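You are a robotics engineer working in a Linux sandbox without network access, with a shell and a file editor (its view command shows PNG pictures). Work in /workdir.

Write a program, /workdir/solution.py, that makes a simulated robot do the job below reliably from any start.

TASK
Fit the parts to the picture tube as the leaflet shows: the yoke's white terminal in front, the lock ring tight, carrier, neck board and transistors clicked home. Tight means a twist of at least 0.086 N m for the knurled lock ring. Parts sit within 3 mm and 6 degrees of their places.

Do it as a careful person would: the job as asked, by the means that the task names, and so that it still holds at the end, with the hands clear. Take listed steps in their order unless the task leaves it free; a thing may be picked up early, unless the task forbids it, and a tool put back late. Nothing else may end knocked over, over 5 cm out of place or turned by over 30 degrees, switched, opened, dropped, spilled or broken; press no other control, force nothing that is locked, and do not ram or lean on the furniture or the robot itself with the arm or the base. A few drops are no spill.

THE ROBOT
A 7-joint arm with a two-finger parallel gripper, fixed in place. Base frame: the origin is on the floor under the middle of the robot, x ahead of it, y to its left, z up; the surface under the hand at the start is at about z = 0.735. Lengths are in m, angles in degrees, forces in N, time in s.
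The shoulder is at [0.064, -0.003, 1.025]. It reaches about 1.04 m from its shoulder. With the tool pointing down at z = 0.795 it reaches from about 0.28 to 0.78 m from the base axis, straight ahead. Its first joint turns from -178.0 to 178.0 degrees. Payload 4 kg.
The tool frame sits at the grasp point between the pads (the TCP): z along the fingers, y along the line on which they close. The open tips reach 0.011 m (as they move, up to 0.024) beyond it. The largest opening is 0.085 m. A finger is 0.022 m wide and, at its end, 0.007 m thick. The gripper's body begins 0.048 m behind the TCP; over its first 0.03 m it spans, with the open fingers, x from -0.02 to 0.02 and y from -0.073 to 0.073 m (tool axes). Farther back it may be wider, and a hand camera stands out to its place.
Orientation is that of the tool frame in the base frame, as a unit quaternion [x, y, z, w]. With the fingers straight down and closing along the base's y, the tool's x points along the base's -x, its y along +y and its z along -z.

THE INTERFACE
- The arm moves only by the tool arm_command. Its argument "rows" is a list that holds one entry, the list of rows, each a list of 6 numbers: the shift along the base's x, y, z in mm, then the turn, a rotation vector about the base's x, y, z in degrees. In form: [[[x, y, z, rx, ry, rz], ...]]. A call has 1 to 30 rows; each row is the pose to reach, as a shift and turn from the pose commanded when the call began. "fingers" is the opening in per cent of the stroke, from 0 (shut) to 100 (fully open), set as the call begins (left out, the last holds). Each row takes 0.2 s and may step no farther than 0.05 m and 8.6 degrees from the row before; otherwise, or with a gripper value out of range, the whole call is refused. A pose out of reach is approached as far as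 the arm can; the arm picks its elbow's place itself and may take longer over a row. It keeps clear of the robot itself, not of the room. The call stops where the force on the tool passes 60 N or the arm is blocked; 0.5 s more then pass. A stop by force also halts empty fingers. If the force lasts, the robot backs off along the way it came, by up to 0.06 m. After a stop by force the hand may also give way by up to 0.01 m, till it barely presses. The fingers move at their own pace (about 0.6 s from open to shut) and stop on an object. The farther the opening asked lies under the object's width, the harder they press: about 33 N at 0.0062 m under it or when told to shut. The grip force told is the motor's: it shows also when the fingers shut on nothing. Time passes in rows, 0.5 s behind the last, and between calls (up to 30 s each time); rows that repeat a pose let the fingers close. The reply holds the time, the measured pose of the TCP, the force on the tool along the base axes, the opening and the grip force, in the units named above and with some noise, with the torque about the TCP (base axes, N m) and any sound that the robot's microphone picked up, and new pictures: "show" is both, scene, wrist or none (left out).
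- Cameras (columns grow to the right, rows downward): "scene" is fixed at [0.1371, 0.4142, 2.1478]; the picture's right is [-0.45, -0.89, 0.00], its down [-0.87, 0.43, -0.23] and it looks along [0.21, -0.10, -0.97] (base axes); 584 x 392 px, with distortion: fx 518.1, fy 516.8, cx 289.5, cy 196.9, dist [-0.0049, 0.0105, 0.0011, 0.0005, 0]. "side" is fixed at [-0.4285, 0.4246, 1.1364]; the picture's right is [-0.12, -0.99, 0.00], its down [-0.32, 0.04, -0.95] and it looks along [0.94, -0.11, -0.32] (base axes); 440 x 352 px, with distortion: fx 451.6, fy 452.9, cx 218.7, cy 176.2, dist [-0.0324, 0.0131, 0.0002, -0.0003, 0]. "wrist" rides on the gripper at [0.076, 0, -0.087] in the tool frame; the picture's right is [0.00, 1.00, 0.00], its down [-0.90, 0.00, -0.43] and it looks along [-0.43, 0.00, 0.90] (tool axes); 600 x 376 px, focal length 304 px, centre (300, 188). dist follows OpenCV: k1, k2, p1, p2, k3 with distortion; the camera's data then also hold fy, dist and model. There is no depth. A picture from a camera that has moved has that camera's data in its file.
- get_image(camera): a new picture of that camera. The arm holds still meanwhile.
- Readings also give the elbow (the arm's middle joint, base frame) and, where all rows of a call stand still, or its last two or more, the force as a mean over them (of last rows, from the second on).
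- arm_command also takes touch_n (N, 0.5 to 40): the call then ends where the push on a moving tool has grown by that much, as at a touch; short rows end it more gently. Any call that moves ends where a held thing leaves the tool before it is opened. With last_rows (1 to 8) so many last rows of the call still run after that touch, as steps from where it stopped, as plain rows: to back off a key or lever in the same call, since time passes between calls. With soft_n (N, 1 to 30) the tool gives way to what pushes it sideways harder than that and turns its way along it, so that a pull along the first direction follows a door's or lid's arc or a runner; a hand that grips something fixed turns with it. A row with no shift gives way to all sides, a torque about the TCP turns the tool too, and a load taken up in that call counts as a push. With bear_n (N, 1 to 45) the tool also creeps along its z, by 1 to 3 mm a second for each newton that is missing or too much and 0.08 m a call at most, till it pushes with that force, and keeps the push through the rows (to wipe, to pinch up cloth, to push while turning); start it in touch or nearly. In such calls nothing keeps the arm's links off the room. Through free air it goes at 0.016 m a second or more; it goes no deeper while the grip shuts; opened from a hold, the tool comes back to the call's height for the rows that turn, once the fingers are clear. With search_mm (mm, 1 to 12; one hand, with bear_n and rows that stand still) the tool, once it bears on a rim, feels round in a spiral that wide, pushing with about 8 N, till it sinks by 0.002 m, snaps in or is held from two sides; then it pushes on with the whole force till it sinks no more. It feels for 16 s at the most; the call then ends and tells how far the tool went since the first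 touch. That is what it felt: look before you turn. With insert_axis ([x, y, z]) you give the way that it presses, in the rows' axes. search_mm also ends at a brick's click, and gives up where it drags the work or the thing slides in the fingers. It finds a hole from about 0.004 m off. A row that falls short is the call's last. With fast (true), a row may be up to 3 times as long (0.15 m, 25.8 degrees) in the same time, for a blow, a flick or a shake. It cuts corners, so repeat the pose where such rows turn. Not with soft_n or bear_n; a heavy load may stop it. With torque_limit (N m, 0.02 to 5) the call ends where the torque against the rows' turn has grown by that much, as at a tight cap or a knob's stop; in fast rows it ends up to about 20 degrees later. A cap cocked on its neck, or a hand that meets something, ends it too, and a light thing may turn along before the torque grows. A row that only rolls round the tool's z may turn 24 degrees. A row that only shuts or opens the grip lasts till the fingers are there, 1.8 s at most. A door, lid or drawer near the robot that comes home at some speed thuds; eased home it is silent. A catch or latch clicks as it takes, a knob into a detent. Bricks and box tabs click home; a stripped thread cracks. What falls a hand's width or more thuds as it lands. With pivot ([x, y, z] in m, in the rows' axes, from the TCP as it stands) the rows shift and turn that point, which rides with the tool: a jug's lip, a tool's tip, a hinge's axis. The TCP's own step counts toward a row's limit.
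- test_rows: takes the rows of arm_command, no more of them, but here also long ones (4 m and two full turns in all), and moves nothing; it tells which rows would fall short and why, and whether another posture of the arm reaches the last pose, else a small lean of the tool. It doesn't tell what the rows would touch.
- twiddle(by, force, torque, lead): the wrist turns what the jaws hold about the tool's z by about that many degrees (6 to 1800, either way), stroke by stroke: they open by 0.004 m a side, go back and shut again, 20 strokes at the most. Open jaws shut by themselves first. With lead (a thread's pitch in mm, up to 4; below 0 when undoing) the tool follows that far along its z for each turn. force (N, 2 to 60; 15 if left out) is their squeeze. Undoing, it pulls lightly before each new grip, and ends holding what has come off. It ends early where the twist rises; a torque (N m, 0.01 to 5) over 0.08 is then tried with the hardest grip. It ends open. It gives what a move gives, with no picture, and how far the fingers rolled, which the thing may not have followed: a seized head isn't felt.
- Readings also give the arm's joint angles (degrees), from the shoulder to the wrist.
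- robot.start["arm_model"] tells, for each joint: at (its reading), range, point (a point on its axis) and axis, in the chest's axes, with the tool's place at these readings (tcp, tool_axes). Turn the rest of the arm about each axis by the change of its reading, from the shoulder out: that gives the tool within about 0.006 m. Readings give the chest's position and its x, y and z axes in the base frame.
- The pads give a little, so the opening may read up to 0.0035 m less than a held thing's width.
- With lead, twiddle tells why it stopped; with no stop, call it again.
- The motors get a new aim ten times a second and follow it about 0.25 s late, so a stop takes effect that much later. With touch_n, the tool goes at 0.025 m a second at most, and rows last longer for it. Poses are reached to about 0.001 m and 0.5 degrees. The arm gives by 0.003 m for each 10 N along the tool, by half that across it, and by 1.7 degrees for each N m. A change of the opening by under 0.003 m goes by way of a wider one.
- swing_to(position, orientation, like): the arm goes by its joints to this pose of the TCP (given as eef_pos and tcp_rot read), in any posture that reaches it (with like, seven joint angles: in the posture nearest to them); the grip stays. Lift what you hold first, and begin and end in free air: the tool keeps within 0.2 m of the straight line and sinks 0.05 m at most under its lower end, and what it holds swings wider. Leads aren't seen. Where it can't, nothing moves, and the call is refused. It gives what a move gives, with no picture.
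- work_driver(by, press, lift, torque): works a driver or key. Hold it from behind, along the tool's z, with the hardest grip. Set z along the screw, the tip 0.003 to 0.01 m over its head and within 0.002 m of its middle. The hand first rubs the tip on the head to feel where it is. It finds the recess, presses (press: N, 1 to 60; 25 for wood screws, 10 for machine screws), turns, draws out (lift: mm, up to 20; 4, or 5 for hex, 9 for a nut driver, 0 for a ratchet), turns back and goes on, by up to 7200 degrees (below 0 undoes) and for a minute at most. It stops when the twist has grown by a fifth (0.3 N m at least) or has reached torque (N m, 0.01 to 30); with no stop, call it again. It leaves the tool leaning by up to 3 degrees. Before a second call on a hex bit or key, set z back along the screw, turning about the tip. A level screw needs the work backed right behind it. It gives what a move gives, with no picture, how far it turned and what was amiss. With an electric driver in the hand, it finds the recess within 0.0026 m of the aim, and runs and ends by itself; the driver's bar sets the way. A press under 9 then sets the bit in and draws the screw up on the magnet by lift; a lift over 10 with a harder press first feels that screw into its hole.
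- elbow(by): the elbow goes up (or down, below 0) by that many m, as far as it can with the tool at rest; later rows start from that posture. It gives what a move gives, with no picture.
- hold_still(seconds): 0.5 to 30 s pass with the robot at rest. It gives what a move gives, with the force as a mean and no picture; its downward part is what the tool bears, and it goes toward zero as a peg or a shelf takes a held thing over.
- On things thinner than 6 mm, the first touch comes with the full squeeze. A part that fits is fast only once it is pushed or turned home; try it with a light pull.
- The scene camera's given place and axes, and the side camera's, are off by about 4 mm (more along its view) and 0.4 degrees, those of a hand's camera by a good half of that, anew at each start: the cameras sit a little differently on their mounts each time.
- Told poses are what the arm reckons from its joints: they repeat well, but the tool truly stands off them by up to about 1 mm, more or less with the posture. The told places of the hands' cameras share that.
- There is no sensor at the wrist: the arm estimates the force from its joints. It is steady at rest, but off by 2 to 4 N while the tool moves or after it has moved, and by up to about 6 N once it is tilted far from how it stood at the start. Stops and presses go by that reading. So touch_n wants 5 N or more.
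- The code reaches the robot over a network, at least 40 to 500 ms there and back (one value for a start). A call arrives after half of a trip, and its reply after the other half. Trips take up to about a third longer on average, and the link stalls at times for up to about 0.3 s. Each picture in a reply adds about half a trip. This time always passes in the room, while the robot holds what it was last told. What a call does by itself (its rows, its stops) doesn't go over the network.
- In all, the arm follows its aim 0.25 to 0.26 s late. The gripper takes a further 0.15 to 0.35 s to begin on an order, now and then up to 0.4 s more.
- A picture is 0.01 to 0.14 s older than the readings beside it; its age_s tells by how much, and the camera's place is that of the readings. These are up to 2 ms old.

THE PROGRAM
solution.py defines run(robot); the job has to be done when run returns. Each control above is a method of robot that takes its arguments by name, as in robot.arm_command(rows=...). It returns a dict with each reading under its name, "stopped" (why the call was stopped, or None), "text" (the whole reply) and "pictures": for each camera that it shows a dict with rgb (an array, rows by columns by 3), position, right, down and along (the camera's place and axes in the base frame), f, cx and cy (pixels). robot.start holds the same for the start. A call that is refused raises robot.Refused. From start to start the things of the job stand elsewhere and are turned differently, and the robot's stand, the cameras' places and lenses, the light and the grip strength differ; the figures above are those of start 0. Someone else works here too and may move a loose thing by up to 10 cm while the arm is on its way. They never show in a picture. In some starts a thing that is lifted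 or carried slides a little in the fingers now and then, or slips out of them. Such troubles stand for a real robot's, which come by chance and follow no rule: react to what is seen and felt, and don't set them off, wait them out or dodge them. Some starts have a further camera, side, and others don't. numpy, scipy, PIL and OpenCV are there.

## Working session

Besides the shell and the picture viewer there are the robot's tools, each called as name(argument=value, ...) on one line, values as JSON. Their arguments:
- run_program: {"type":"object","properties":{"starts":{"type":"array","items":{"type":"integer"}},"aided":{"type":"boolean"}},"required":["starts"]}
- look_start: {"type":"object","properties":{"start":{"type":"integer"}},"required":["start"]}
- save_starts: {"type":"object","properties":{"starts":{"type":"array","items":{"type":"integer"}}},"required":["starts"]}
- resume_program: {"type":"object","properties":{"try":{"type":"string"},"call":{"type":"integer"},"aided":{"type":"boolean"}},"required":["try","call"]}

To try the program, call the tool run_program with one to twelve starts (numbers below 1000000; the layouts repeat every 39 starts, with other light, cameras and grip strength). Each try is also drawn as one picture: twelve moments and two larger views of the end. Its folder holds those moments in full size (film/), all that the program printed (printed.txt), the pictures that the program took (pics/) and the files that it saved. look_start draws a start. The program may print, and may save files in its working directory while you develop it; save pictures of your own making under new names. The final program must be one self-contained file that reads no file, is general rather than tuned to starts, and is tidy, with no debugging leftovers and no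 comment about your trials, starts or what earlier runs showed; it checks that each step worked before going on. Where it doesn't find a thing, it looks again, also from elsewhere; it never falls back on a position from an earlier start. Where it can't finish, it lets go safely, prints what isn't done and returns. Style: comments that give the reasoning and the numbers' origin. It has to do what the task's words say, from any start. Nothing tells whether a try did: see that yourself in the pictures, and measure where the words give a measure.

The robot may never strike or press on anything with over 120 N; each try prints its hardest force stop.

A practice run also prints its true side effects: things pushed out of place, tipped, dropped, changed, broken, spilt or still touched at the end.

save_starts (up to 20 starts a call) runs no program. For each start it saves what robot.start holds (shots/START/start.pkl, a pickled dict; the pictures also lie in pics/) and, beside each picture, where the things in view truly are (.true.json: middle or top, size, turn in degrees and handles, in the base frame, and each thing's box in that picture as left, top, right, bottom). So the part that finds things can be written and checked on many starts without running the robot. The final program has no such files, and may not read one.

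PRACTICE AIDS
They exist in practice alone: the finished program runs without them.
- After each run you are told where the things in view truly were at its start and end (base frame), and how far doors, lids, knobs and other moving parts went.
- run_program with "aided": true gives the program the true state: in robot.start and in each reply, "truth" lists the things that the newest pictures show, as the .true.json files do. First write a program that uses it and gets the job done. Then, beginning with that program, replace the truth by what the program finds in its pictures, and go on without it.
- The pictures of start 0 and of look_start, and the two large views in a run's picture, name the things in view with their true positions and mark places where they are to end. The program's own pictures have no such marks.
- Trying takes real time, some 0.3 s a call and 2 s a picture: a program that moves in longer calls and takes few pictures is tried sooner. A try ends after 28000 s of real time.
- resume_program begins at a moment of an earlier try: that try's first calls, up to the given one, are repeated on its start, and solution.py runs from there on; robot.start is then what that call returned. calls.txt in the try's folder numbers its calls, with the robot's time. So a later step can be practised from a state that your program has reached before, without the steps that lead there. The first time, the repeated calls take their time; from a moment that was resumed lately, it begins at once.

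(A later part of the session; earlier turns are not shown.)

run_program(starts=[0,1,2,3,8,11,12,20], aided=true)

```text
start 0: the program ran to its end; ended at 428 s after 165 calls; force stops 0; side effects: none; picture: runs/010_start0/film.png
truly, at the start (base frame, m): picture tube middle [0.476, 0.302, 0.848], turned -46.0 degrees; deflection yoke middle [0.549, 0.114, 0.769], turned -81.0 degrees; yoke clamp middle [0.688, 0.216, 0.751], turned 152.0 degrees; black magnet ring middle [0.284, 0.548, 0.765], turned -46.0 degrees; black magnet ring middle [0.269, 0.435, 0.765], turned -46.0 degrees; white spacer ring middle [0.171, 0.535, 0.765], turned -46.0 degrees; red magnet ring middle [0.382, 0.448, 0.765], turned -46.0 degrees; red magnet ring middle [0.22, 0.485, 0.765], turned -46.0 degrees; white spacer ring middle [0.333, 0.498, 0.765], turned -46.0 degrees; blue magnet ring middle [0.318, 0.385, 0.765], turned -46.0 degrees; blue magnet ring middle [0.236, 0.598, 0.765], turned -46.0 degrees; ring carrier middle [0.621, 0.069, 0.767], turned -46.0 degrees; knurled lock ring middle [0.696, 0.142, 0.751], turned -46.0 degrees; neck board middle [0.764, 0.073, 0.757], turned -46.0 degrees; red gun transistor middle [0.709, 0.019, 0.765], turned -46.0 degrees; green gun transistor middle [0.655, -0.034, 0.765], turned -46.0 degrees
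truly, at the end (base frame, m): picture tube middle [0.476, 0.302, 0.848], turned -46.0 degrees; deflection yoke middle [0.476, 0.302, 0.861], turned -42.0 degrees; yoke clamp middle [0.479, 0.299, 0.889], turned -46.0 degrees; black magnet ring middle [0.477, 0.302, 0.9], turned -46.0 degrees; black magnet ring middle [0.477, 0.302, 0.903], turned -46.0 degrees; white spacer ring middle [0.476, 0.302, 0.906], turned -80.0 degrees; red magnet ring middle [0.476, 0.302, 0.909], turned -34.0 degrees; red magnet ring middle [0.476, 0.302, 0.912], turned -46.0 degrees; white spacer ring middle [0.477, 0.302, 0.915], turned -64.0 degrees; blue magnet ring middle [0.476, 0.302, 0.918], turned -46.0 degrees; blue magnet ring middle [0.476, 0.302, 0.921], turned -46.0 degrees; ring carrier middle [0.476, 0.302, 0.915], turned -8.0 degrees; knurled lock ring middle [0.476, 0.302, 0.928], turned 135.0 degrees; neck board middle [0.764, 0.073, 0.757], turned -46.0 degrees; red gun transistor middle [0.709, 0.019, 0.765], turned -46.0 degrees; green gun transistor middle [0.655, -0.034, 0.765], turned -46.0 degrees
ut, short 1.3 231.7
blue magnet ring put, short -0.2 253.8
blue magnet ring put, short 0.4 277.8
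knurled lock ring put, short 0.2 365.6
      367.7 out of reach, approached as far as the arm can: row 7 (row 7: joint 6, 7 at its end (1 is at the shoulder); short by 0.004 m and 3.0 degrees)
      369.4 out of reach, approached as far as the arm can: row 1 (row 1: joint 6, 7 at its end (1 is at the shoulder); short by 0.01 m and 7.0 degrees)
neck board bad width 0.0
      378.2 out of reach, approached as far as the arm can: row 3 (row 3: joint 6, 7 at its end (1 is at the shoulder); short by 0.01 m and 7.0 degrees)
      379.8 out of reach, approached as far as the arm can: row 1 (row 1: joint 6, 7 at its end (1 is at the shoulder); short by 0.011 m and 7.0 degrees)
neck board bad width 0.0
      388.1 out of reach, approached as far as the arm can: row 2 (row 2: joint 6, 7 at its end (1 is at the shoulder); short by 0.01 m and 7.0 degrees)
      390.0 out of reach, approached as far as the arm can: row 2 (row 2: joint 6, 7 at its end (1 is at the shoulder); short by 0.009 m and 2.0 degrees)
red gun transistor bad width 0.0
      397.9 out of reach, approached as far as the arm can: row 2 (row 2: joint 6, 7 at its end (1 is at the shoulder); short by 0.019 m and 0.0 degrees)
      399.5 out of reach, approached as far as the arm can: row 1 (row 1: joint 6, 7 at its end (1 is at the shoulder); short by 0.011 m and 2.0 degrees)
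red gun transistor bad width 0.0
      407.2 out of reach, approached as far as the arm can: row 2 (row 2: joint 6, 7 at its end (1 is at the shoulder); short by 0.02 m and 0.0 degrees)
      409.6 out of reach, approached as far as the arm can: row 5 (row 5: joint 6, 7 at its end (1 is at the shoulder); short by 0.039 m and 4.0 degrees)
green gun transistor bad width 0.0
      417.3 out of reach, approached as far as the arm can: row 2 (row 2: joint 6, 7 at its end (1 is at the shoulder); short by 0.03 m and 0.0 degrees)
      419.0 out of reach, approached as far as the arm can: row 1 (row 1: joint 6, 7 at its end (1 is at the shoulder); short by 0.01 m and 1.0 degrees)
green gun transistor bad width 0.0
      426.6 out of reach, approached as far as the arm can: row 2 (row 2: joint 6, 7 at its end (1 is at the shoulder); short by 0.02 m and 1.0 degrees)
blue gun transistor not seen
      428.3 out of reach, approached as far as the arm can: row 1 (row 1: joint 6, 7 at its end (1 is at the shoulder); short by 0.019 m and 0.0 degrees)

start 1: the program ran to its end; ended at 443 s after 173 calls; force stops 0; side effects: none; picture: runs/010_start1/film.png
truly, at the start (base frame, m): picture tube middle [0.456, 0.322, 0.848], turned -45.0 degrees; deflection yoke middle [0.531, 0.135, 0.769], turned -80.0 degrees; yoke clamp middle [0.651, 0.22, 0.751], turned -132.0 degrees; black magnet ring middle [0.261, 0.565, 0.765], turned -45.0 degrees; black magnet ring middle [0.247, 0.452, 0.765], turned -45.0 degrees; white spacer ring middle [0.148, 0.551, 0.765], turned -45.0 degrees; red magnet ring middle [0.36, 0.467, 0.765], turned -45.0 degrees; red magnet ring middle [0.197, 0.501, 0.765], turned -45.0 degrees; white spacer ring middle [0.311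, 0.516, 0.765], turned -45.0 degrees; blue magnet ring middle [0.297, 0.403, 0.765], turned -45.0 degrees; blue magnet ring middle [0.211, 0.615, 0.765], turned -45.0 degrees; ring carrier middle [0.604, 0.091, 0.767], turned -45.0 degrees; knurled lock ring middle [0.678, 0.165, 0.751], turned -45.0 degrees; neck board middle [0.747, 0.097, 0.757], turned -45.0 degrees; red gun transistor middle [0.693, 0.042, 0.765], turned -45.0 degrees; green gun transistor middle [0.639, -0.012, 0.765], turned -45.0 degrees
truly, at the end (base frame, m): picture tube middle [0.456, 0.322, 0.848], turned -45.0 degrees; deflection yoke middle [0.456, 0.322, 0.861], turned -45.0 degrees; yoke clamp middle [0.459, 0.319, 0.889], turned -45.0 degrees; black magnet ring middle [0.457, 0.322, 0.9], turned -45.0 degrees; black magnet ring middle [0.456, 0.323, 0.903], turned -36.0 degrees; white spacer ring middle [0.457, 0.322, 0.906], turned -81.0 degrees; red magnet ring middle [0.456, 0.322, 0.909], turned -45.0 degrees; red magnet ring middle [0.457, 0.322, 0.912], turned -45.0 degrees; white spacer ring middle [0.457, 0.322, 0.915], turned -63.0 degrees; blue magnet ring middle [0.456, 0.322, 0.918], turned -45.0 degrees; blue magnet ring middle [0.457, 0.322, 0.921], turned -32.0 degrees; ring carrier middle [0.456, 0.322, 0.915], turned -9.0 degrees; knurled lock ring middle [0.456, 0.322, 0.928], turned 134.0 degrees; neck board middle [0.747, 0.097, 0.757], turned -45.0 degrees; red gun transistor middle [0.693, 0.042, 0.765], turned -45.0 degrees; green gun transistor middle [0.639, -0.012, 0.765], turned -45.0 degrees
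0.  -77.8  -0.3] w 0.0411 at [-380.4   33.9  815. ] 0
blue magnet ring put, short 1.0 288.5
knurled lock ring put, short -0.1 378.3
      380.4 out of reach, approached as far as the arm can: row 7 (row 7: joint 6, 7 at its end (1 is at the shoulder); short by 0.006 m and 4.0 degrees)
      382.1 out of reach, approached as far as the arm can: row 1 (row 1: joint 6, 7 at its end (1 is at the shoulder); short by 0.01 m and 7.0 degrees)
neck board bad width 0.0
      390.9 out of reach, approached as far as the arm can: row 2 (row 2: joint 6, 7 at its end (1 is at the shoulder); short by 0.01 m and 7.0 degrees)
      392.6 out of reach, approached as far as the arm can: row 1 (row 1: joint 6, 7 at its end (1 is at the shoulder); short by 0.011 m and 7.0 degrees)
neck board bad width 0.0
      401.1 out of reach, approached as far as the arm can: row 2 (row 2: joint 6, 7 at its end (1 is at the shoulder); short by 0.009 m and 6.0 degrees)
      403.3 out of reach, approached as far as the arm can: row 3 (row 3: joint 6, 7 at its end (1 is at the shoulder); short by 0.038 m and 5.0 degrees)
red gun transistor bad width 0.0
      411.3 out of reach, approached as far as the arm can: row 2 (row 2: joint 6, 7 at its end (1 is at the shoulder); short by 0.021 m and 0.0 degrees)
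      413.0 out of reach, approached as far as the arm can: row 1 (row 1: joint 6, 7 at its end (1 is at the shoulder); short by 0.009 m and 1.0 degrees)
red gun transistor bad width 0.0
      421.0 out of reach, approached as far as the arm can: row 2 (row 2: joint 6, 7 at its end (1 is at the shoulder); short by 0.023 m and 0.0 degrees)
      423.5 out of reach, approached as far as the arm can: row 5 (row 5: joint 6, 7 at its end (1 is at the shoulder); short by 0.009 m and 1.0 degrees)
green gun transistor bad width 0.0
      431.7 out of reach, approached as far as the arm can: row 2 (row 2: joint 6, 7 at its end (1 is at the shoulder); short by 0.011 m and 0.0 degrees)
      433.5 out of reach, approached as far as the arm can: row 1 (row 1: joint 6, 7 at its end (1 is at the shoulder); short by 0.01 m and 1.0 degrees)
green gun transistor bad width 0.0
      441.4 out of reach, approached as far as the arm can: row 2 (row 2: joint 6, 7 at its end (1 is at the shoulder); short by 0.011 m and 0.0 degrees)
blue gun transistor not seen
      443.1 out of reach, approached as far as the arm can: row 1 (row 1: joint 6, 7 at its end (1 is at the shoulder); short by 0.024 m and 0.0 degrees)

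start 2: the program ran to its end; ended at 451 s after 177 calls; force stops 0; side effects: none; picture: runs/010_start2/film.png
truly, at the start (base frame, m): picture tube middle [0.443, 0.345, 0.848], turned -45.0 degrees; deflection yoke middle [0.518, 0.157, 0.769], turned -80.0 degrees; yoke clamp middle [0.624, 0.292, 0.751], turned 48.0 degrees; black magnet ring middle [0.249, 0.588, 0.765], turned -45.0 degrees; black magnet ring middle [0.235, 0.475, 0.765], turned -45.0 degrees; white spacer ring middle [0.136, 0.574, 0.765], turned -45.0 degrees; red magnet ring middle [0.348, 0.489, 0.765], turned -45.0 degrees; red magnet ring middle [0.185, 0.525, 0.765], turned -45.0 degrees; white spacer ring middle [0.298, 0.539, 0.765], turned -45.0 degrees; blue magnet ring middle [0.284, 0.426, 0.765], turned -45.0 degrees; blue magnet ring middle [0.199, 0.638, 0.765], turned -45.0 degrees; ring carrier middle [0.59, 0.113, 0.767], turned -45.0 degrees; knurled lock ring middle [0.664, 0.203, 0.751], turned 1.0 degrees; neck board middle [0.733, 0.118, 0.757], turned -45.0 degrees; red gun transistor middle [0.679, 0.064, 0.765], turned -45.0 degrees; green gun transistor middle [0.625, 0.01, 0.765], turned -45.0 degrees
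truly, at the end (base frame, m): picture tube middle [0.443, 0.345, 0.848], turned -45.0 degrees; deflection yoke middle [0.443, 0.345, 0.861], turned -45.0 degrees; yoke clamp middle [0.446, 0.342, 0.889], turned -45.0 degrees; black magnet ring middle [0.443, 0.344, 0.9], turned -45.0 degrees; black magnet ring middle [0.443, 0.344, 0.903], turned -45.0 degrees; white spacer ring middle [0.443, 0.344, 0.906], turned -83.0 degrees; red magnet ring middle [0.442, 0.345, 0.909], turned -45.0 degrees; red magnet ring middle [0.442, 0.345, 0.912], turned -45.0 degrees; white spacer ring middle [0.443, 0.344, 0.915], turned -64.0 degrees; blue magnet ring middle [0.442, 0.345, 0.918], turned -45.0 degrees; blue magnet ring middle [0.442, 0.345, 0.921], turned -45.0 degrees; ring carrier middle [0.443, 0.345, 0.915], turned -12.0 degrees; knurled lock ring middle [0.443, 0.345, 0.928], turned -173.0 degrees; neck board middle [0.733, 0.118, 0.757], turned -45.0 degrees; red gun transistor middle [0.679, 0.064, 0.765], turned -45.0 degrees; green gun transistor middle [0.625, 0.01, 0.765], turned -45.0 degrees
hort 1.2 244.2
blue magnet ring put, short -0.1 268.7
blue magnet ring put, short 0.3 293.1
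knurled lock ring put, short -0.3 383.9
      386.2 out of reach, approached as far as the arm can: row 8 (row 8: joint 6, 7 at its end (1 is at the shoulder); short by 0.006 m and 5.0 degrees)
      388.0 out of reach, approached as far as the arm can: row 1 (row 1: joint 6, 7 at its end (1 is at the shoulder); short by 0.01 m and 7.0 degrees)
neck board bad width 0.0
      397.0 out of reach, approached as far as the arm can: row 3 (row 3: joint 6, 7 at its end (1 is at the shoulder); short by 0.009 m and 7.0 degrees)
      398.7 out of reach, approached as far as the arm can: row 1 (row 1: joint 6, 7 at its end (1 is at the shoulder); short by 0.01 m and 7.0 degrees)
neck board bad width 0.0
      407.3 out of reach, approached as far as the arm can: row 2 (row 2: joint 6, 7 at its end (1 is at the shoulder); short by 0.009 m and 7.0 degrees)
      409.4 out of reach, approached as far as the arm can: row 3 (row 3: joint 6, 7 at its end (1 is at the shoulder); short by 0.037 m and 5.0 degrees)
red gun transistor bad width 0.0
      417.3 out of reach, approached as far as the arm can: row 2 (row 2: joint 6, 7 at its end (1 is at the shoulder); short by 0.021 m and 0.0 degrees)
      419.0 out of reach, approached as far as the arm can: row 1 (row 1: joint 6, 7 at its end (1 is at the shoulder); short by 0.009 m and 2.0 degrees)
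red gun transistor bad width 0.0
      427.1 out of reach, approached as far as the arm can: row 2 (row 2: joint 6, 7 at its end (1 is at the shoulder); short by 0.023 m and 0.0 degrees)
      430.4 out of reach, approached as far as the arm can: row 5 (row 5: joint 6, 7 at its end (1 is at the shoulder); short by 0.012 m and 2.0 degrees)
green gun transistor bad width 0.0
      439.1 out of reach, approached as far as the arm can: row 2 (row 2: joint 6, 7 at its end (1 is at the shoulder); short by 0.011 m and 0.0 degrees)
      440.9 out of reach, approached as far as the arm can: row 1 (row 1: joint 6, 7 at its end (1 is at the shoulder); short by 0.01 m and 1.0 degrees)
green gun transistor bad width 0.0
      448.7 out of reach, approached as far as the arm can: row 2 (row 2: joint 6, 7 at its end (1 is at the shoulder); short by 0.011 m and 0.0 degrees)
blue gun transistor not seen
      450.5 out of reach, approached as far as the arm can: row 1 (row 1: joint 6, 7 at its end (1 is at the shoulder); short by 0.024 m and 0.0 degrees)

start 3: the program ran to its end; ended at 463 s after 167 calls; force stops 0; side effects: none; picture: runs/010_start3/film.png
truly, at the start (base frame, m): picture tube middle [0.455, 0.324, 0.848], turned -45.0 degrees; deflection yoke middle [0.531, 0.137, 0.769], turned -80.0 degrees; yoke clamp middle [0.564, -0.032, 0.751], turned 126.0 degrees; black magnet ring middle [0.259, 0.567, 0.765], turned -45.0 degrees; black magnet ring middle [0.246, 0.453, 0.765], turned -45.0 degrees; white spacer ring middle [0.146, 0.552, 0.765], turned -45.0 degrees; red magnet ring middle [0.359, 0.468, 0.765], turned -45.0 degrees; red magnet ring middle [0.196, 0.502, 0.765], turned -45.0 degrees; white spacer ring middle [0.309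, 0.517, 0.765], turned -45.0 degrees; blue magnet ring middle [0.296, 0.404, 0.765], turned -45.0 degrees; blue magnet ring middle [0.209, 0.616, 0.765], turned -45.0 degrees; ring carrier middle [0.604, 0.093, 0.767], turned -45.0 degrees; knurled lock ring middle [0.678, 0.168, 0.751], turned -45.0 degrees; neck board middle [0.76, 0.112, 0.757], turned -10.0 degrees; red gun transistor middle [0.692, 0.045, 0.765], turned -45.0 degrees; green gun transistor middle [0.639, -0.009, 0.765], turned -45.0 degrees
truly, at the end (base frame, m): picture tube middle [0.455, 0.324, 0.848], turned -45.0 degrees; deflection yoke middle [0.455, 0.324, 0.861], turned -33.0 degrees; yoke clamp middle [0.457, 0.322, 0.889], turned -45.0 degrees; black magnet ring middle [0.456, 0.324, 0.9], turned -44.0 degrees; black magnet ring middle [0.456, 0.324, 0.903], turned -44.0 degrees; white spacer ring middle [0.456, 0.324, 0.906], turned -80.0 degrees; red magnet ring middle [0.456, 0.324, 0.909], turned -44.0 degrees; red magnet ring middle [0.456, 0.324, 0.912], turned -44.0 degrees; white spacer ring middle [0.455, 0.324, 0.915], turned -63.0 degrees; blue magnet ring middle [0.455, 0.324, 0.918], turned -45.0 degrees; blue magnet ring middle [0.455, 0.324, 0.921], turned -45.0 degrees; ring carrier middle [0.455, 0.324, 0.915], turned -3.0 degrees; knurled lock ring middle [0.455, 0.324, 0.928], turned 134.0 degrees; neck board middle [0.76, 0.112, 0.757], turned -10.0 degrees; red gun transistor middle [0.692, 0.045, 0.765], turned -45.0 degrees; green gun transistor middle [0.639, -0.009, 0.765], turned -45.0 degrees
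short 1.5 249.8
blue magnet ring put, short 0.4 274.0
blue magnet ring put, short 0.6 302.7
knurled lock ring put, short 0.5 393.3
      395.5 out of reach, approached as far as the arm can: row 7 (row 7: joint 6, 7 at its end (1 is at the shoulder); short by 0.005 m and 4.0 degrees)
      397.6 out of reach, approached as far as the arm can: row 1 (row 1: joint 6, 7 at its end (1 is at the shoulder); short by 0.013 m and 7.0 degrees)
neck board bad width 0.0
      406.7 out of reach, approached as far as the arm can: row 3 (row 3: joint 6, 7 at its end (1 is at the shoulder); short by 0.01 m and 7.0 degrees)
      408.8 out of reach, approached as far as the arm can: row 1 (row 1: joint 6, 7 at its end (1 is at the shoulder); short by 0.013 m and 7.0 degrees)
neck board bad width 0.0
      417.8 out of reach, approached as far as the arm can: row 2 (row 2: joint 6, 7 at its end (1 is at the shoulder); short by 0.009 m and 6.0 degrees)
      420.3 out of reach, approached as far as the arm can: row 3 (row 3: joint 6, 7 at its end (1 is at the shoulder); short by 0.038 m and 5.0 degrees)
red gun transistor bad width 0.0
      428.7 out of reach, approached as far as the arm can: row 2 (row 2: joint 6, 7 at its end (1 is at the shoulder); short by 0.021 m and 0.0 degrees)
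      430.8 out of reach, approached as far as the arm can: row 1 (row 1: joint 6, 7 at its end (1 is at the shoulder); short by 0.009 m and 1.0 degrees)
red gun transistor bad width 0.0
      439.2 out of reach, approached as far as the arm can: row 2 (row 2: joint 6, 7 at its end (1 is at the shoulder); short by 0.023 m and 0.0 degrees)
      442.1 out of reach, approached as far as the arm can: row 5 (row 5: joint 6, 7 at its end (1 is at the shoulder); short by 0.009 m and 1.0 degrees)
green gun transistor bad width 0.0
      450.6 out of reach, approached as far as the arm can: row 2 (row 2: joint 6, 7 at its end (1 is at the shoulder); short by 0.011 m and 0.0 degrees)
      452.6 out of reach, approached as far as the arm can: row 1 (row 1: joint 6, 7 at its end (1 is at the shoulder); short by 0.01 m and 1.0 degrees)
green gun transistor bad width 0.0
      461.0 out of reach, approached as far as the arm can: row 2 (row 2: joint 6, 7 at its end (1 is at the shoulder); short by 0.011 m and 0.0 degrees)
blue gun transistor not seen
      463.1 out of reach, approached as far as the arm can: row 1 (row 1: joint 6, 7 at its end (1 is at the shoulder); short by 0.025 m and 0.0 degrees)

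start 8: the program ran to its end; ended at 488 s after 174 calls; force stops 0; side effects: none; picture: runs/010_start8/film.png
truly, at the start (base frame, m): picture tube middle [0.507, -0.07, 0.848], turned -90.0 degrees; deflection yoke middle [0.427, -0.255, 0.769], turned -125.0 degrees; yoke clamp middle [0.582, -0.241, 0.751], turned 124.0 degrees; black magnet ring middle [0.542, 0.24, 0.765], turned -90.0 degrees; black magnet ring middle [0.452, 0.17, 0.765], turned -90.0 degrees; white spacer ring middle [0.452, 0.31, 0.765], turned -90.0 degrees; red magnet ring middle [0.542, 0.1, 0.765], turned -90.0 degrees; red magnet ring middle [0.452, 0.24, 0.765], turned -90.0 degrees; white spacer ring middle [0.542, 0.17, 0.765], turned -90.0 degrees; blue magnet ring middle [0.452, 0.1, 0.765], turned -90.0 degrees; blue magnet ring middle [0.542, 0.31, 0.765], turned -90.0 degrees; ring carrier middle [0.447, -0.338, 0.767], turned -90.0 degrees; knurled lock ring middle [0.552, -0.338, 0.751], turned -90.0 degrees; neck board middle [0.571, -0.419, 0.757], turned 123.0 degrees; red gun transistor middle [0.475, -0.435, 0.765], turned -90.0 degrees; green gun transistor middle [0.399, -0.435, 0.765], turned -90.0 degrees
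truly, at the end (base frame, m): picture tube middle [0.507, -0.07, 0.848], turned -90.0 degrees; deflection yoke middle [0.507, -0.07, 0.861], turned -90.0 degrees; yoke clamp middle [0.507, -0.074, 0.889], turned -90.0 degrees; black magnet ring middle [0.508, -0.07, 0.9], turned -90.0 degrees; black magnet ring middle [0.507, -0.07, 0.903], turned -90.0 degrees; white spacer ring middle [0.506, -0.07, 0.906], turned -129.0 degrees; red magnet ring middle [0.507, -0.07, 0.909], turned -90.0 degrees; red magnet ring middle [0.507, -0.07, 0.912], turned -110.0 degrees; white spacer ring middle [0.507, -0.07, 0.915], turned -108.0 degrees; blue magnet ring middle [0.507, -0.07, 0.918], turned -73.0 degrees; blue magnet ring middle [0.507, -0.07, 0.921], turned -90.0 degrees; ring carrier middle [0.507, -0.07, 0.915], turned -49.0 degrees; knurled lock ring middle [0.507, -0.07, 0.928], turned 84.0 degrees; neck board middle [0.571, -0.419, 0.757], turned 123.0 degrees; red gun transistor middle [0.475, -0.435, 0.765], turned -90.0 degrees; green gun transistor middle [0.461, -0.328, 0.753], turned 98.0 degrees
an: row 3 (row 3: joint 6, 7 at its end (1 is at the shoulder); short by 0.011 m and 7.0 degrees)
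      423.2 out of reach, approached as far as the arm can: row 1 (row 1: joint 6, 7 at its end (1 is at the shoulder); short by 0.012 m and 7.0 degrees)
neck board bad width 0.0
      432.4 out of reach, approached as far as the arm can: row 2 (row 2: joint 6, 7 at its end (1 is at the shoulder); short by 0.01 m and 7.0 degrees)
      435.7 out of reach, approached as far as the arm can: row 6 (row 6: joint 6, 7 at its end (1 is at the shoulder); short by 0.019 m and 2.0 degrees)
red gun transistor bad width 0.0
      444.4 out of reach, approached as far as the arm can: row 2 (row 2: joint 6, 7 at its end (1 is at the shoulder); short by 0.02 m and 1.0 degrees)
      446.8 out of reach, approached as far as the arm can: row 1 (row 1: joint 6, 7 at its end (1 is at the shoulder); short by 0.012 m and 1.0 degrees)
red gun transistor bad width 0.0
      455.6 out of reach, approached as far as the arm can: row 2 (row 2: joint 6, 7 at its end (1 is at the shoulder); short by 0.024 m and 0.0 degrees)
      467.5 out of reach, approached as far as the arm can: row 4 (row 4: joint 6, 7 at its end (1 is at the shoulder); short by 0.009 m and 0.0 degrees)
      SLID 467.5 green gun transistor after 3.2 [  0.1  -0.2  22.3 179.6  -0.1] -> [   0.4   -0.1   22.7 -179.8   -0.3] w 0.012 at [262. -58. 906.] 0
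green gun transistor LOST
      lies [(array([263., -58., 906.]), 0.0, 0)]
      471.1 out of reach, approached as far as the arm can: row 1 (row 1: joint 6, 7 at its end (1 is at the shoulder); short by 0.012 m and 0.0 degrees)
      471.1 heard: thud
      MOVED 471.1 green gun transistor (array([263., -58., 906.]), 0.0) [264. -61. 759.] 1.0 0 tool [263.3 -59.9 950.7]
      482.7 out of reach, approached as far as the arm can: row 2 (row 2: joint 6, 7 at its end (1 is at the shoulder); short by 0.01 m and 0.0 degrees)
green gun transistor LOST
      lies [(array([231., -45., 866.]), 1.0, 0)]
      486.0 out of reach, approached as far as the arm can: row 2 (row 2: joint 6, 7 at its end (1 is at the shoulder); short by 0.035 m and 0.0 degrees)
      486.0 heard: thud
      MOVED 486.0 green gun transistor (array([231., -45., 866.]), 1.0) [258. -46. 753.] 188.0 90 tool [230.8 -46.3 925.5]
blue gun transistor not seen
      488.1 out of reach, approached as far as the arm can: row 1 (row 1: joint 6, 7 at its end (1 is at the shoulder); short by 0.012 m and 0.0 degrees)

start 11: the program ran to its end; ended at 433 s after 170 calls; force stops 0; side effects: none; picture: runs/010_start11/film.png
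truly, at the start (base frame, m): picture tube middle [0.465, 0.382, 0.848], turned -45.0 degrees; deflection yoke middle [0.539, 0.195, 0.769], turned -80.0 degrees; yoke clamp middle [0.576, -0.012, 0.751], turned 45.0 degrees; black magnet ring middle [0.27, 0.626, 0.765], turned -45.0 degrees; black magnet ring middle [0.256, 0.513, 0.765], turned -45.0 degrees; white spacer ring middle [0.157, 0.611, 0.765], turned -45.0 degrees; red magnet ring middle [0.369, 0.527, 0.765], turned -45.0 degrees; red magnet ring middle [0.207, 0.562, 0.765], turned -45.0 degrees; white spacer ring middle [0.32, 0.576, 0.765], turned -45.0 degrees; blue magnet ring middle [0.306, 0.463, 0.765], turned -45.0 degrees; blue magnet ring middle [0.221, 0.675, 0.765], turned -45.0 degrees; ring carrier middle [0.612, 0.15, 0.767], turned -45.0 degrees; knurled lock ring middle [0.686, 0.225, 0.751], turned -45.0 degrees; neck board middle [0.755, 0.156, 0.757], turned -45.0 degrees; red gun transistor middle [0.701, 0.102, 0.765], turned -45.0 degrees; green gun transistor middle [0.647, 0.048, 0.765], turned -45.0 degrees
truly, at the end (base frame, m): picture tube middle [0.465, 0.382, 0.848], turned -45.0 degrees; deflection yoke middle [0.465, 0.382, 0.861], turned -45.0 degrees; yoke clamp middle [0.468, 0.379, 0.889], turned -45.0 degrees; black magnet ring middle [0.465, 0.381, 0.9], turned -45.0 degrees; black magnet ring middle [0.465, 0.382, 0.903], turned -45.0 degrees; white spacer ring middle [0.466, 0.382, 0.905], turned -81.0 degrees; red magnet ring middle [0.465, 0.382, 0.911], turned -45.0 degrees; white spacer ring middle [0.321, 0.576, 0.765], turned -43.0 degrees; blue magnet ring middle [0.465, 0.382, 0.914], turned -45.0 degrees; blue magnet ring middle [0.226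, 0.673, 0.764], turned -54.0 degrees; ring carrier middle [0.465, 0.382, 0.915], turned -15.0 degrees; knurled lock ring middle [0.465, 0.382, 0.929], turned 143.0 degrees; neck board middle [0.755, 0.156, 0.757], turned -45.0 degrees; red gun transistor middle [0.701, 0.102, 0.765], turned -45.0 degrees; green gun transistor middle [0.647, 0.048, 0.765], turned -45.0 degrees; blue gun transistor middle [0.674, 0.075, 0.765], turned -45.0 degrees
. ]), 17.0) [ -0.  -0. 929.] 188.0 0 tool [ -0.1  -0.2 950. ]
knurled lock ring put, short 0.9 369.7
      372.1 out of reach, approached as far as the arm can: row 7 (row 7: joint 6, 7 at its end (1 is at the shoulder); short by 0.003 m and 3.0 degrees)
neck board awkward [364.9  45.3 757. ] 0
      374.5 out of reach, approached as far as the arm can: row 2 (row 2: joint 6, 7 at its end (1 is at the shoulder); short by 0.009 m and 7.0 degrees)
      376.4 out of reach, approached as far as the arm can: row 2 (row 2: joint 6, 7 at its end (1 is at the shoulder); short by 0.038 m and 6.0 degrees)
red gun transistor bad width 0.0
      384.4 out of reach, approached as far as the arm can: row 2 (row 2: joint 6, 7 at its end (1 is at the shoulder); short by 0.008 m and 0.0 degrees)
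      386.1 out of reach, approached as far as the arm can: row 1 (row 1: joint 6, 7 at its end (1 is at the shoulder); short by 0.019 m and 3.0 degrees)
red gun transistor bad width 0.0
      393.8 out of reach, approached as far as the arm can: row 2 (row 2: joint 6, 7 at its end (1 is at the shoulder); short by 0.008 m and 0.0 degrees)
      396.1 out of reach, approached as far as the arm can: row 4 (row 4: joint 6, 7 at its end (1 is at the shoulder); short by 0.028 m and 4.0 degrees)
green gun transistor bad width 0.0
      404.1 out of reach, approached as far as the arm can: row 2 (row 2: joint 6, 7 at its end (1 is at the shoulder); short by 0.011 m and 0.0 degrees)
      405.8 out of reach, approached as far as the arm can: row 1 (row 1: joint 6, 7 at its end (1 is at the shoulder); short by 0.012 m and 2.0 degrees)
green gun transistor bad width 0.0
      413.7 out of reach, approached as far as the arm can: row 2 (row 2: joint 6, 7 at its end (1 is at the shoulder); short by 0.011 m and 0.0 degrees)
      415.5 out of reach, approached as far as the arm can: row 1 (row 1: joint 6, 7 at its end (1 is at the shoulder); short by 0.021 m and 4.0 degrees)
blue gun transistor bad width 0.0
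      423.3 out of reach, approached as far as the arm can: row 2 (row 2: joint 6, 7 at its end (1 is at the shoulder); short by 0.01 m and 0.0 degrees)
      425.0 out of reach, approached as far as the arm can: row 1 (row 1: joint 6, 7 at its end (1 is at the shoulder); short by 0.029 m and 5.0 degrees)
blue gun transistor bad width 0.0
      432.7 out of reach, approached as far as the arm can: row 2 (row 2: joint 6, 7 at its end (1 is at the shoulder); short by 0.03 m and 0.0 degrees)

start 12: the program ran to its end; ended at 414 s after 161 calls; force stops 0; side effects: none; picture: runs/010_start12/film.png
truly, at the start (base frame, m): picture tube middle [0.443, 0.415, 0.848], turned -45.0 degrees; deflection yoke middle [0.518, 0.228, 0.769], turned -80.0 degrees; yoke clamp middle [0.607, 0.018, 0.751], turned 107.0 degrees; black magnet ring middle [0.249, 0.659, 0.765], turned -45.0 degrees; black magnet ring middle [0.235, 0.546, 0.765], turned -45.0 degrees; white spacer ring middle [0.136, 0.645, 0.765], turned -45.0 degrees; red magnet ring middle [0.348, 0.56, 0.765], turned -45.0 degrees; red magnet ring middle [0.185, 0.595, 0.765], turned -45.0 degrees; white spacer ring middle [0.298, 0.61, 0.765], turned -45.0 degrees; blue magnet ring middle [0.284, 0.497, 0.765], turned -45.0 degrees; blue magnet ring middle [0.199, 0.709, 0.765], turned -45.0 degrees; ring carrier middle [0.59, 0.183, 0.767], turned -45.0 degrees; knurled lock ring middle [0.653, 0.249, 0.751], turned 45.0 degrees; neck board middle [0.733, 0.189, 0.757], turned -45.0 degrees; red gun transistor middle [0.679, 0.135, 0.765], turned -45.0 degrees; green gun transistor middle [0.625, 0.081, 0.765], turned -45.0 degrees
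truly, at the end (base frame, m): picture tube middle [0.443, 0.415, 0.848], turned -45.0 degrees; deflection yoke middle [0.443, 0.415, 0.861], turned -45.0 degrees; yoke clamp middle [0.446, 0.412, 0.889], turned -45.0 degrees; black magnet ring middle [0.443, 0.415, 0.9], turned -45.0 degrees; black magnet ring middle [0.443, 0.415, 0.903], turned -45.0 degrees; white spacer ring middle [0.443, 0.416, 0.905], turned -82.0 degrees; red magnet ring middle [0.443, 0.416, 0.911], turned -46.0 degrees; white spacer ring middle [0.443, 0.415, 0.914], turned -67.0 degrees; blue magnet ring middle [0.443, 0.415, 0.917], turned -45.0 degrees; blue magnet ring middle [0.199, 0.709, 0.765], turned -45.0 degrees; ring carrier middle [0.443, 0.415, 0.915], turned -19.0 degrees; knurled lock ring middle [0.443, 0.415, 0.928], turned -112.0 degrees; neck board middle [0.733, 0.189, 0.757], turned -45.0 degrees; red gun transistor middle [0.679, 0.135, 0.765], turned -45.0 degrees; green gun transistor middle [0.625, 0.081, 0.765], turned -45.0 degrees; blue gun transistor middle [0.652, 0.108, 0.765], turned -45.0 degrees
8.7
blue magnet ring put, short -0.4 260.6
blue magnet ring awkward [-380.4   35.4  765. ] 0
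knurled lock ring put, short 0.1 350.8
      353.3 out of reach, approached as far as the arm can: row 8 (row 8: joint 6, 7 at its end (1 is at the shoulder); short by 0.005 m and 5.0 degrees)
      355.0 out of reach, approached as far as the arm can: row 1 (row 1: joint 6, 7 at its end (1 is at the shoulder); short by 0.008 m and 6.0 degrees)
neck board bad width 0.0
      363.5 out of reach, approached as far as the arm can: row 3 (row 3: joint 6, 7 at its end (1 is at the shoulder); short by 0.008 m and 7.0 degrees)
      365.2 out of reach, approached as far as the arm can: row 1 (row 1: joint 6, 7 at its end (1 is at the shoulder); short by 0.008 m and 6.0 degrees)
neck board bad width 0.0
      373.7 out of reach, approached as far as the arm can: row 2 (row 2: joint 6, 7 at its end (1 is at the shoulder); short by 0.008 m and 7.0 degrees)
      375.4 out of reach, approached as far as the arm can: row 1 (row 1: joint 6, 7 at its end (1 is at the shoulder); short by 0.009 m and 2.0 degrees)
red gun transistor bad width 0.0
      383.2 out of reach, approached as far as the arm can: row 3 (row 3: joint 6, 7 at its end (1 is at the shoulder); short by 0.007 m and 7.0 degrees)
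      384.8 out of reach, approached as far as the arm can: row 1 (row 1: joint 6, 7 at its end (1 is at the shoulder); short by 0.019 m and 3.0 degrees)
red gun transistor bad width 0.0
      392.8 out of reach, approached as far as the arm can: row 3 (row 3: joint 6, 7 at its end (1 is at the shoulder); short by 0.006 m and 7.0 degrees)
      395.1 out of reach, approached as far as the arm can: row 4 (row 4: joint 6, 7 at its end (1 is at the shoulder); short by 0.039 m and 6.0 degrees)
green gun transistor bad width 0.0
      402.8 out of reach, approached as far as the arm can: row 2 (row 2: joint 6, 7 at its end (1 is at the shoulder); short by 0.01 m and 0.0 degrees)
      404.4 out of reach, approached as far as the arm can: row 1 (row 1: joint 6, 7 at its end (1 is at the shoulder); short by 0.009 m and 2.0 degrees)
green gun transistor bad width 0.0
      412.0 out of reach, approached as far as the arm can: row 2 (row 2: joint 6, 7 at its end (1 is at the shoulder); short by 0.01 m and 0.0 degrees)
blue gun transistor not seen
      413.7 out of reach, approached as far as the arm can: row 1 (row 1: joint 6, 7 at its end (1 is at the shoulder); short by 0.03 m and 0.0 degrees)

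start 20: the program ran to its end; ended at 433 s after 175 calls; force stops 0; side effects: none; picture: runs/010_start20/film.png
truly, at the start (base frame, m): picture tube middle [0.437, 0.339, 0.848], turned -45.0 degrees; deflection yoke middle [0.51, 0.151, 0.769], turned -80.0 degrees; yoke clamp middle [0.599, 0.279, 0.751], turned -136.0 degrees; black magnet ring middle [0.243, 0.583, 0.765], turned -45.0 degrees; black magnet ring middle [0.228, 0.47, 0.765], turned -45.0 degrees; white spacer ring middle [0.13, 0.569, 0.765], turned -45.0 degrees; red magnet ring middle [0.342, 0.484, 0.765], turned -45.0 degrees; red magnet ring middle [0.179, 0.52, 0.765], turned -45.0 degrees; white spacer ring middle [0.292, 0.534, 0.765], turned -45.0 degrees; blue magnet ring middle [0.278, 0.42, 0.765], turned -45.0 degrees; blue magnet ring middle [0.194, 0.633, 0.765], turned -45.0 degrees; ring carrier middle [0.583, 0.106, 0.767], turned -45.0 degrees; knurled lock ring middle [0.657, 0.18, 0.751], turned -45.0 degrees; neck board middle [0.75, 0.117, 0.757], turned 65.0 degrees; red gun transistor middle [0.671, 0.057, 0.765], turned -45.0 degrees; green gun transistor middle [0.617, 0.004, 0.765], turned -45.0 degrees
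truly, at the end (base frame, m): picture tube middle [0.437, 0.339, 0.848], turned -45.0 degrees; deflection yoke middle [0.436, 0.339, 0.861], turned -45.0 degrees; yoke clamp middle [0.44, 0.336, 0.889], turned -45.0 degrees; black magnet ring middle [0.437, 0.339, 0.9], turned -44.0 degrees; black magnet ring middle [0.436, 0.339, 0.903], turned -45.0 degrees; white spacer ring middle [0.437, 0.339, 0.906], turned -83.0 degrees; red magnet ring middle [0.436, 0.339, 0.912], turned -45.0 degrees; white spacer ring middle [0.436, 0.339, 0.915], turned -65.0 degrees; blue magnet ring middle [0.437, 0.339, 0.918], turned -45.0 degrees; blue magnet ring middle [0.436, 0.339, 0.921], turned -45.0 degrees; ring carrier middle [0.437, 0.339, 0.915], turned -12.0 degrees; knurled lock ring middle [0.437, 0.339, 0.928], turned 140.0 degrees; neck board middle [0.75, 0.117, 0.757], turned 65.0 degrees; red gun transistor middle [0.671, 0.057, 0.765], turned -45.0 degrees; green gun transistor middle [0.617, 0.004, 0.765], turned -45.0 degrees; blue gun transistor middle [0.644, 0.03, 0.765], turned -45.0 degrees
hort 1.2 230.7
blue magnet ring put, short 0.4 255.4
blue magnet ring put, short 0.7 278.9
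knurled lock ring put, short -0.2 369.3
      371.5 out of reach, approached as far as the arm can: row 8 (row 8: joint 6, 7 at its end (1 is at the shoulder); short by 0.003 m and 3.0 degrees)
      373.1 out of reach, approached as far as the arm can: row 1 (row 1: joint 6, 7 at its end (1 is at the shoulder); short by 0.019 m and 7.0 degrees)
neck board bad width 0.0
      381.5 out of reach, approached as far as the arm can: row 3 (row 3: joint 6, 7 at its end (1 is at the shoulder); short by 0.009 m and 7.0 degrees)
      383.1 out of reach, approached as far as the arm can: row 1 (row 1: joint 6, 7 at its end (1 is at the shoulder); short by 0.019 m and 7.0 degrees)
neck board bad width 0.0
      391.2 out of reach, approached as far as the arm can: row 2 (row 2: joint 6, 7 at its end (1 is at the shoulder); short by 0.008 m and 6.0 degrees)
      393.2 out of reach, approached as far as the arm can: row 3 (row 3: joint 6, 7 at its end (1 is at the shoulder); short by 0.024 m and 3.0 degrees)
red gun transistor bad width 0.0
      400.7 out of reach, approached as far as the arm can: row 2 (row 2: joint 6, 7 at its end (1 is at the shoulder); short by 0.024 m and 0.0 degrees)
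      402.3 out of reach, approached as far as the arm can: row 1 (row 1: joint 6, 7 at its end (1 is at the shoulder); short by 0.011 m and 2.0 degrees)
red gun transistor bad width 0.0
      409.9 out of reach, approached as far as the arm can: row 2 (row 2: joint 6, 7 at its end (1 is at the shoulder); short by 0.024 m and 0.0 degrees)
      413.2 out of reach, approached as far as the arm can: row 6 (row 6: joint 6, 7 at its end (1 is at the shoulder); short by 0.011 m and 1.0 degrees)
green gun transistor bad width 0.0
      421.7 out of reach, approached as far as the arm can: row 2 (row 2: joint 6, 7 at its end (1 is at the shoulder); short by 0.013 m and 0.0 degrees)
      423.5 out of reach, approached as far as the arm can: row 1 (row 1: joint 6, 7 at its end (1 is at the shoulder); short by 0.01 m and 1.0 degrees)
green gun transistor bad width 0.0
      431.4 out of reach, approached as far as the arm can: row 2 (row 2: joint 6, 7 at its end (1 is at the shoulder); short by 0.012 m and 0.0 degrees)
blue gun transistor not seen
      433.0 out of reach, approached as far as the arm can: row 1 (row 1: joint 6, 7 at its end (1 is at the shoulder); short by 0.02 m and 0.0 degrees)
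```

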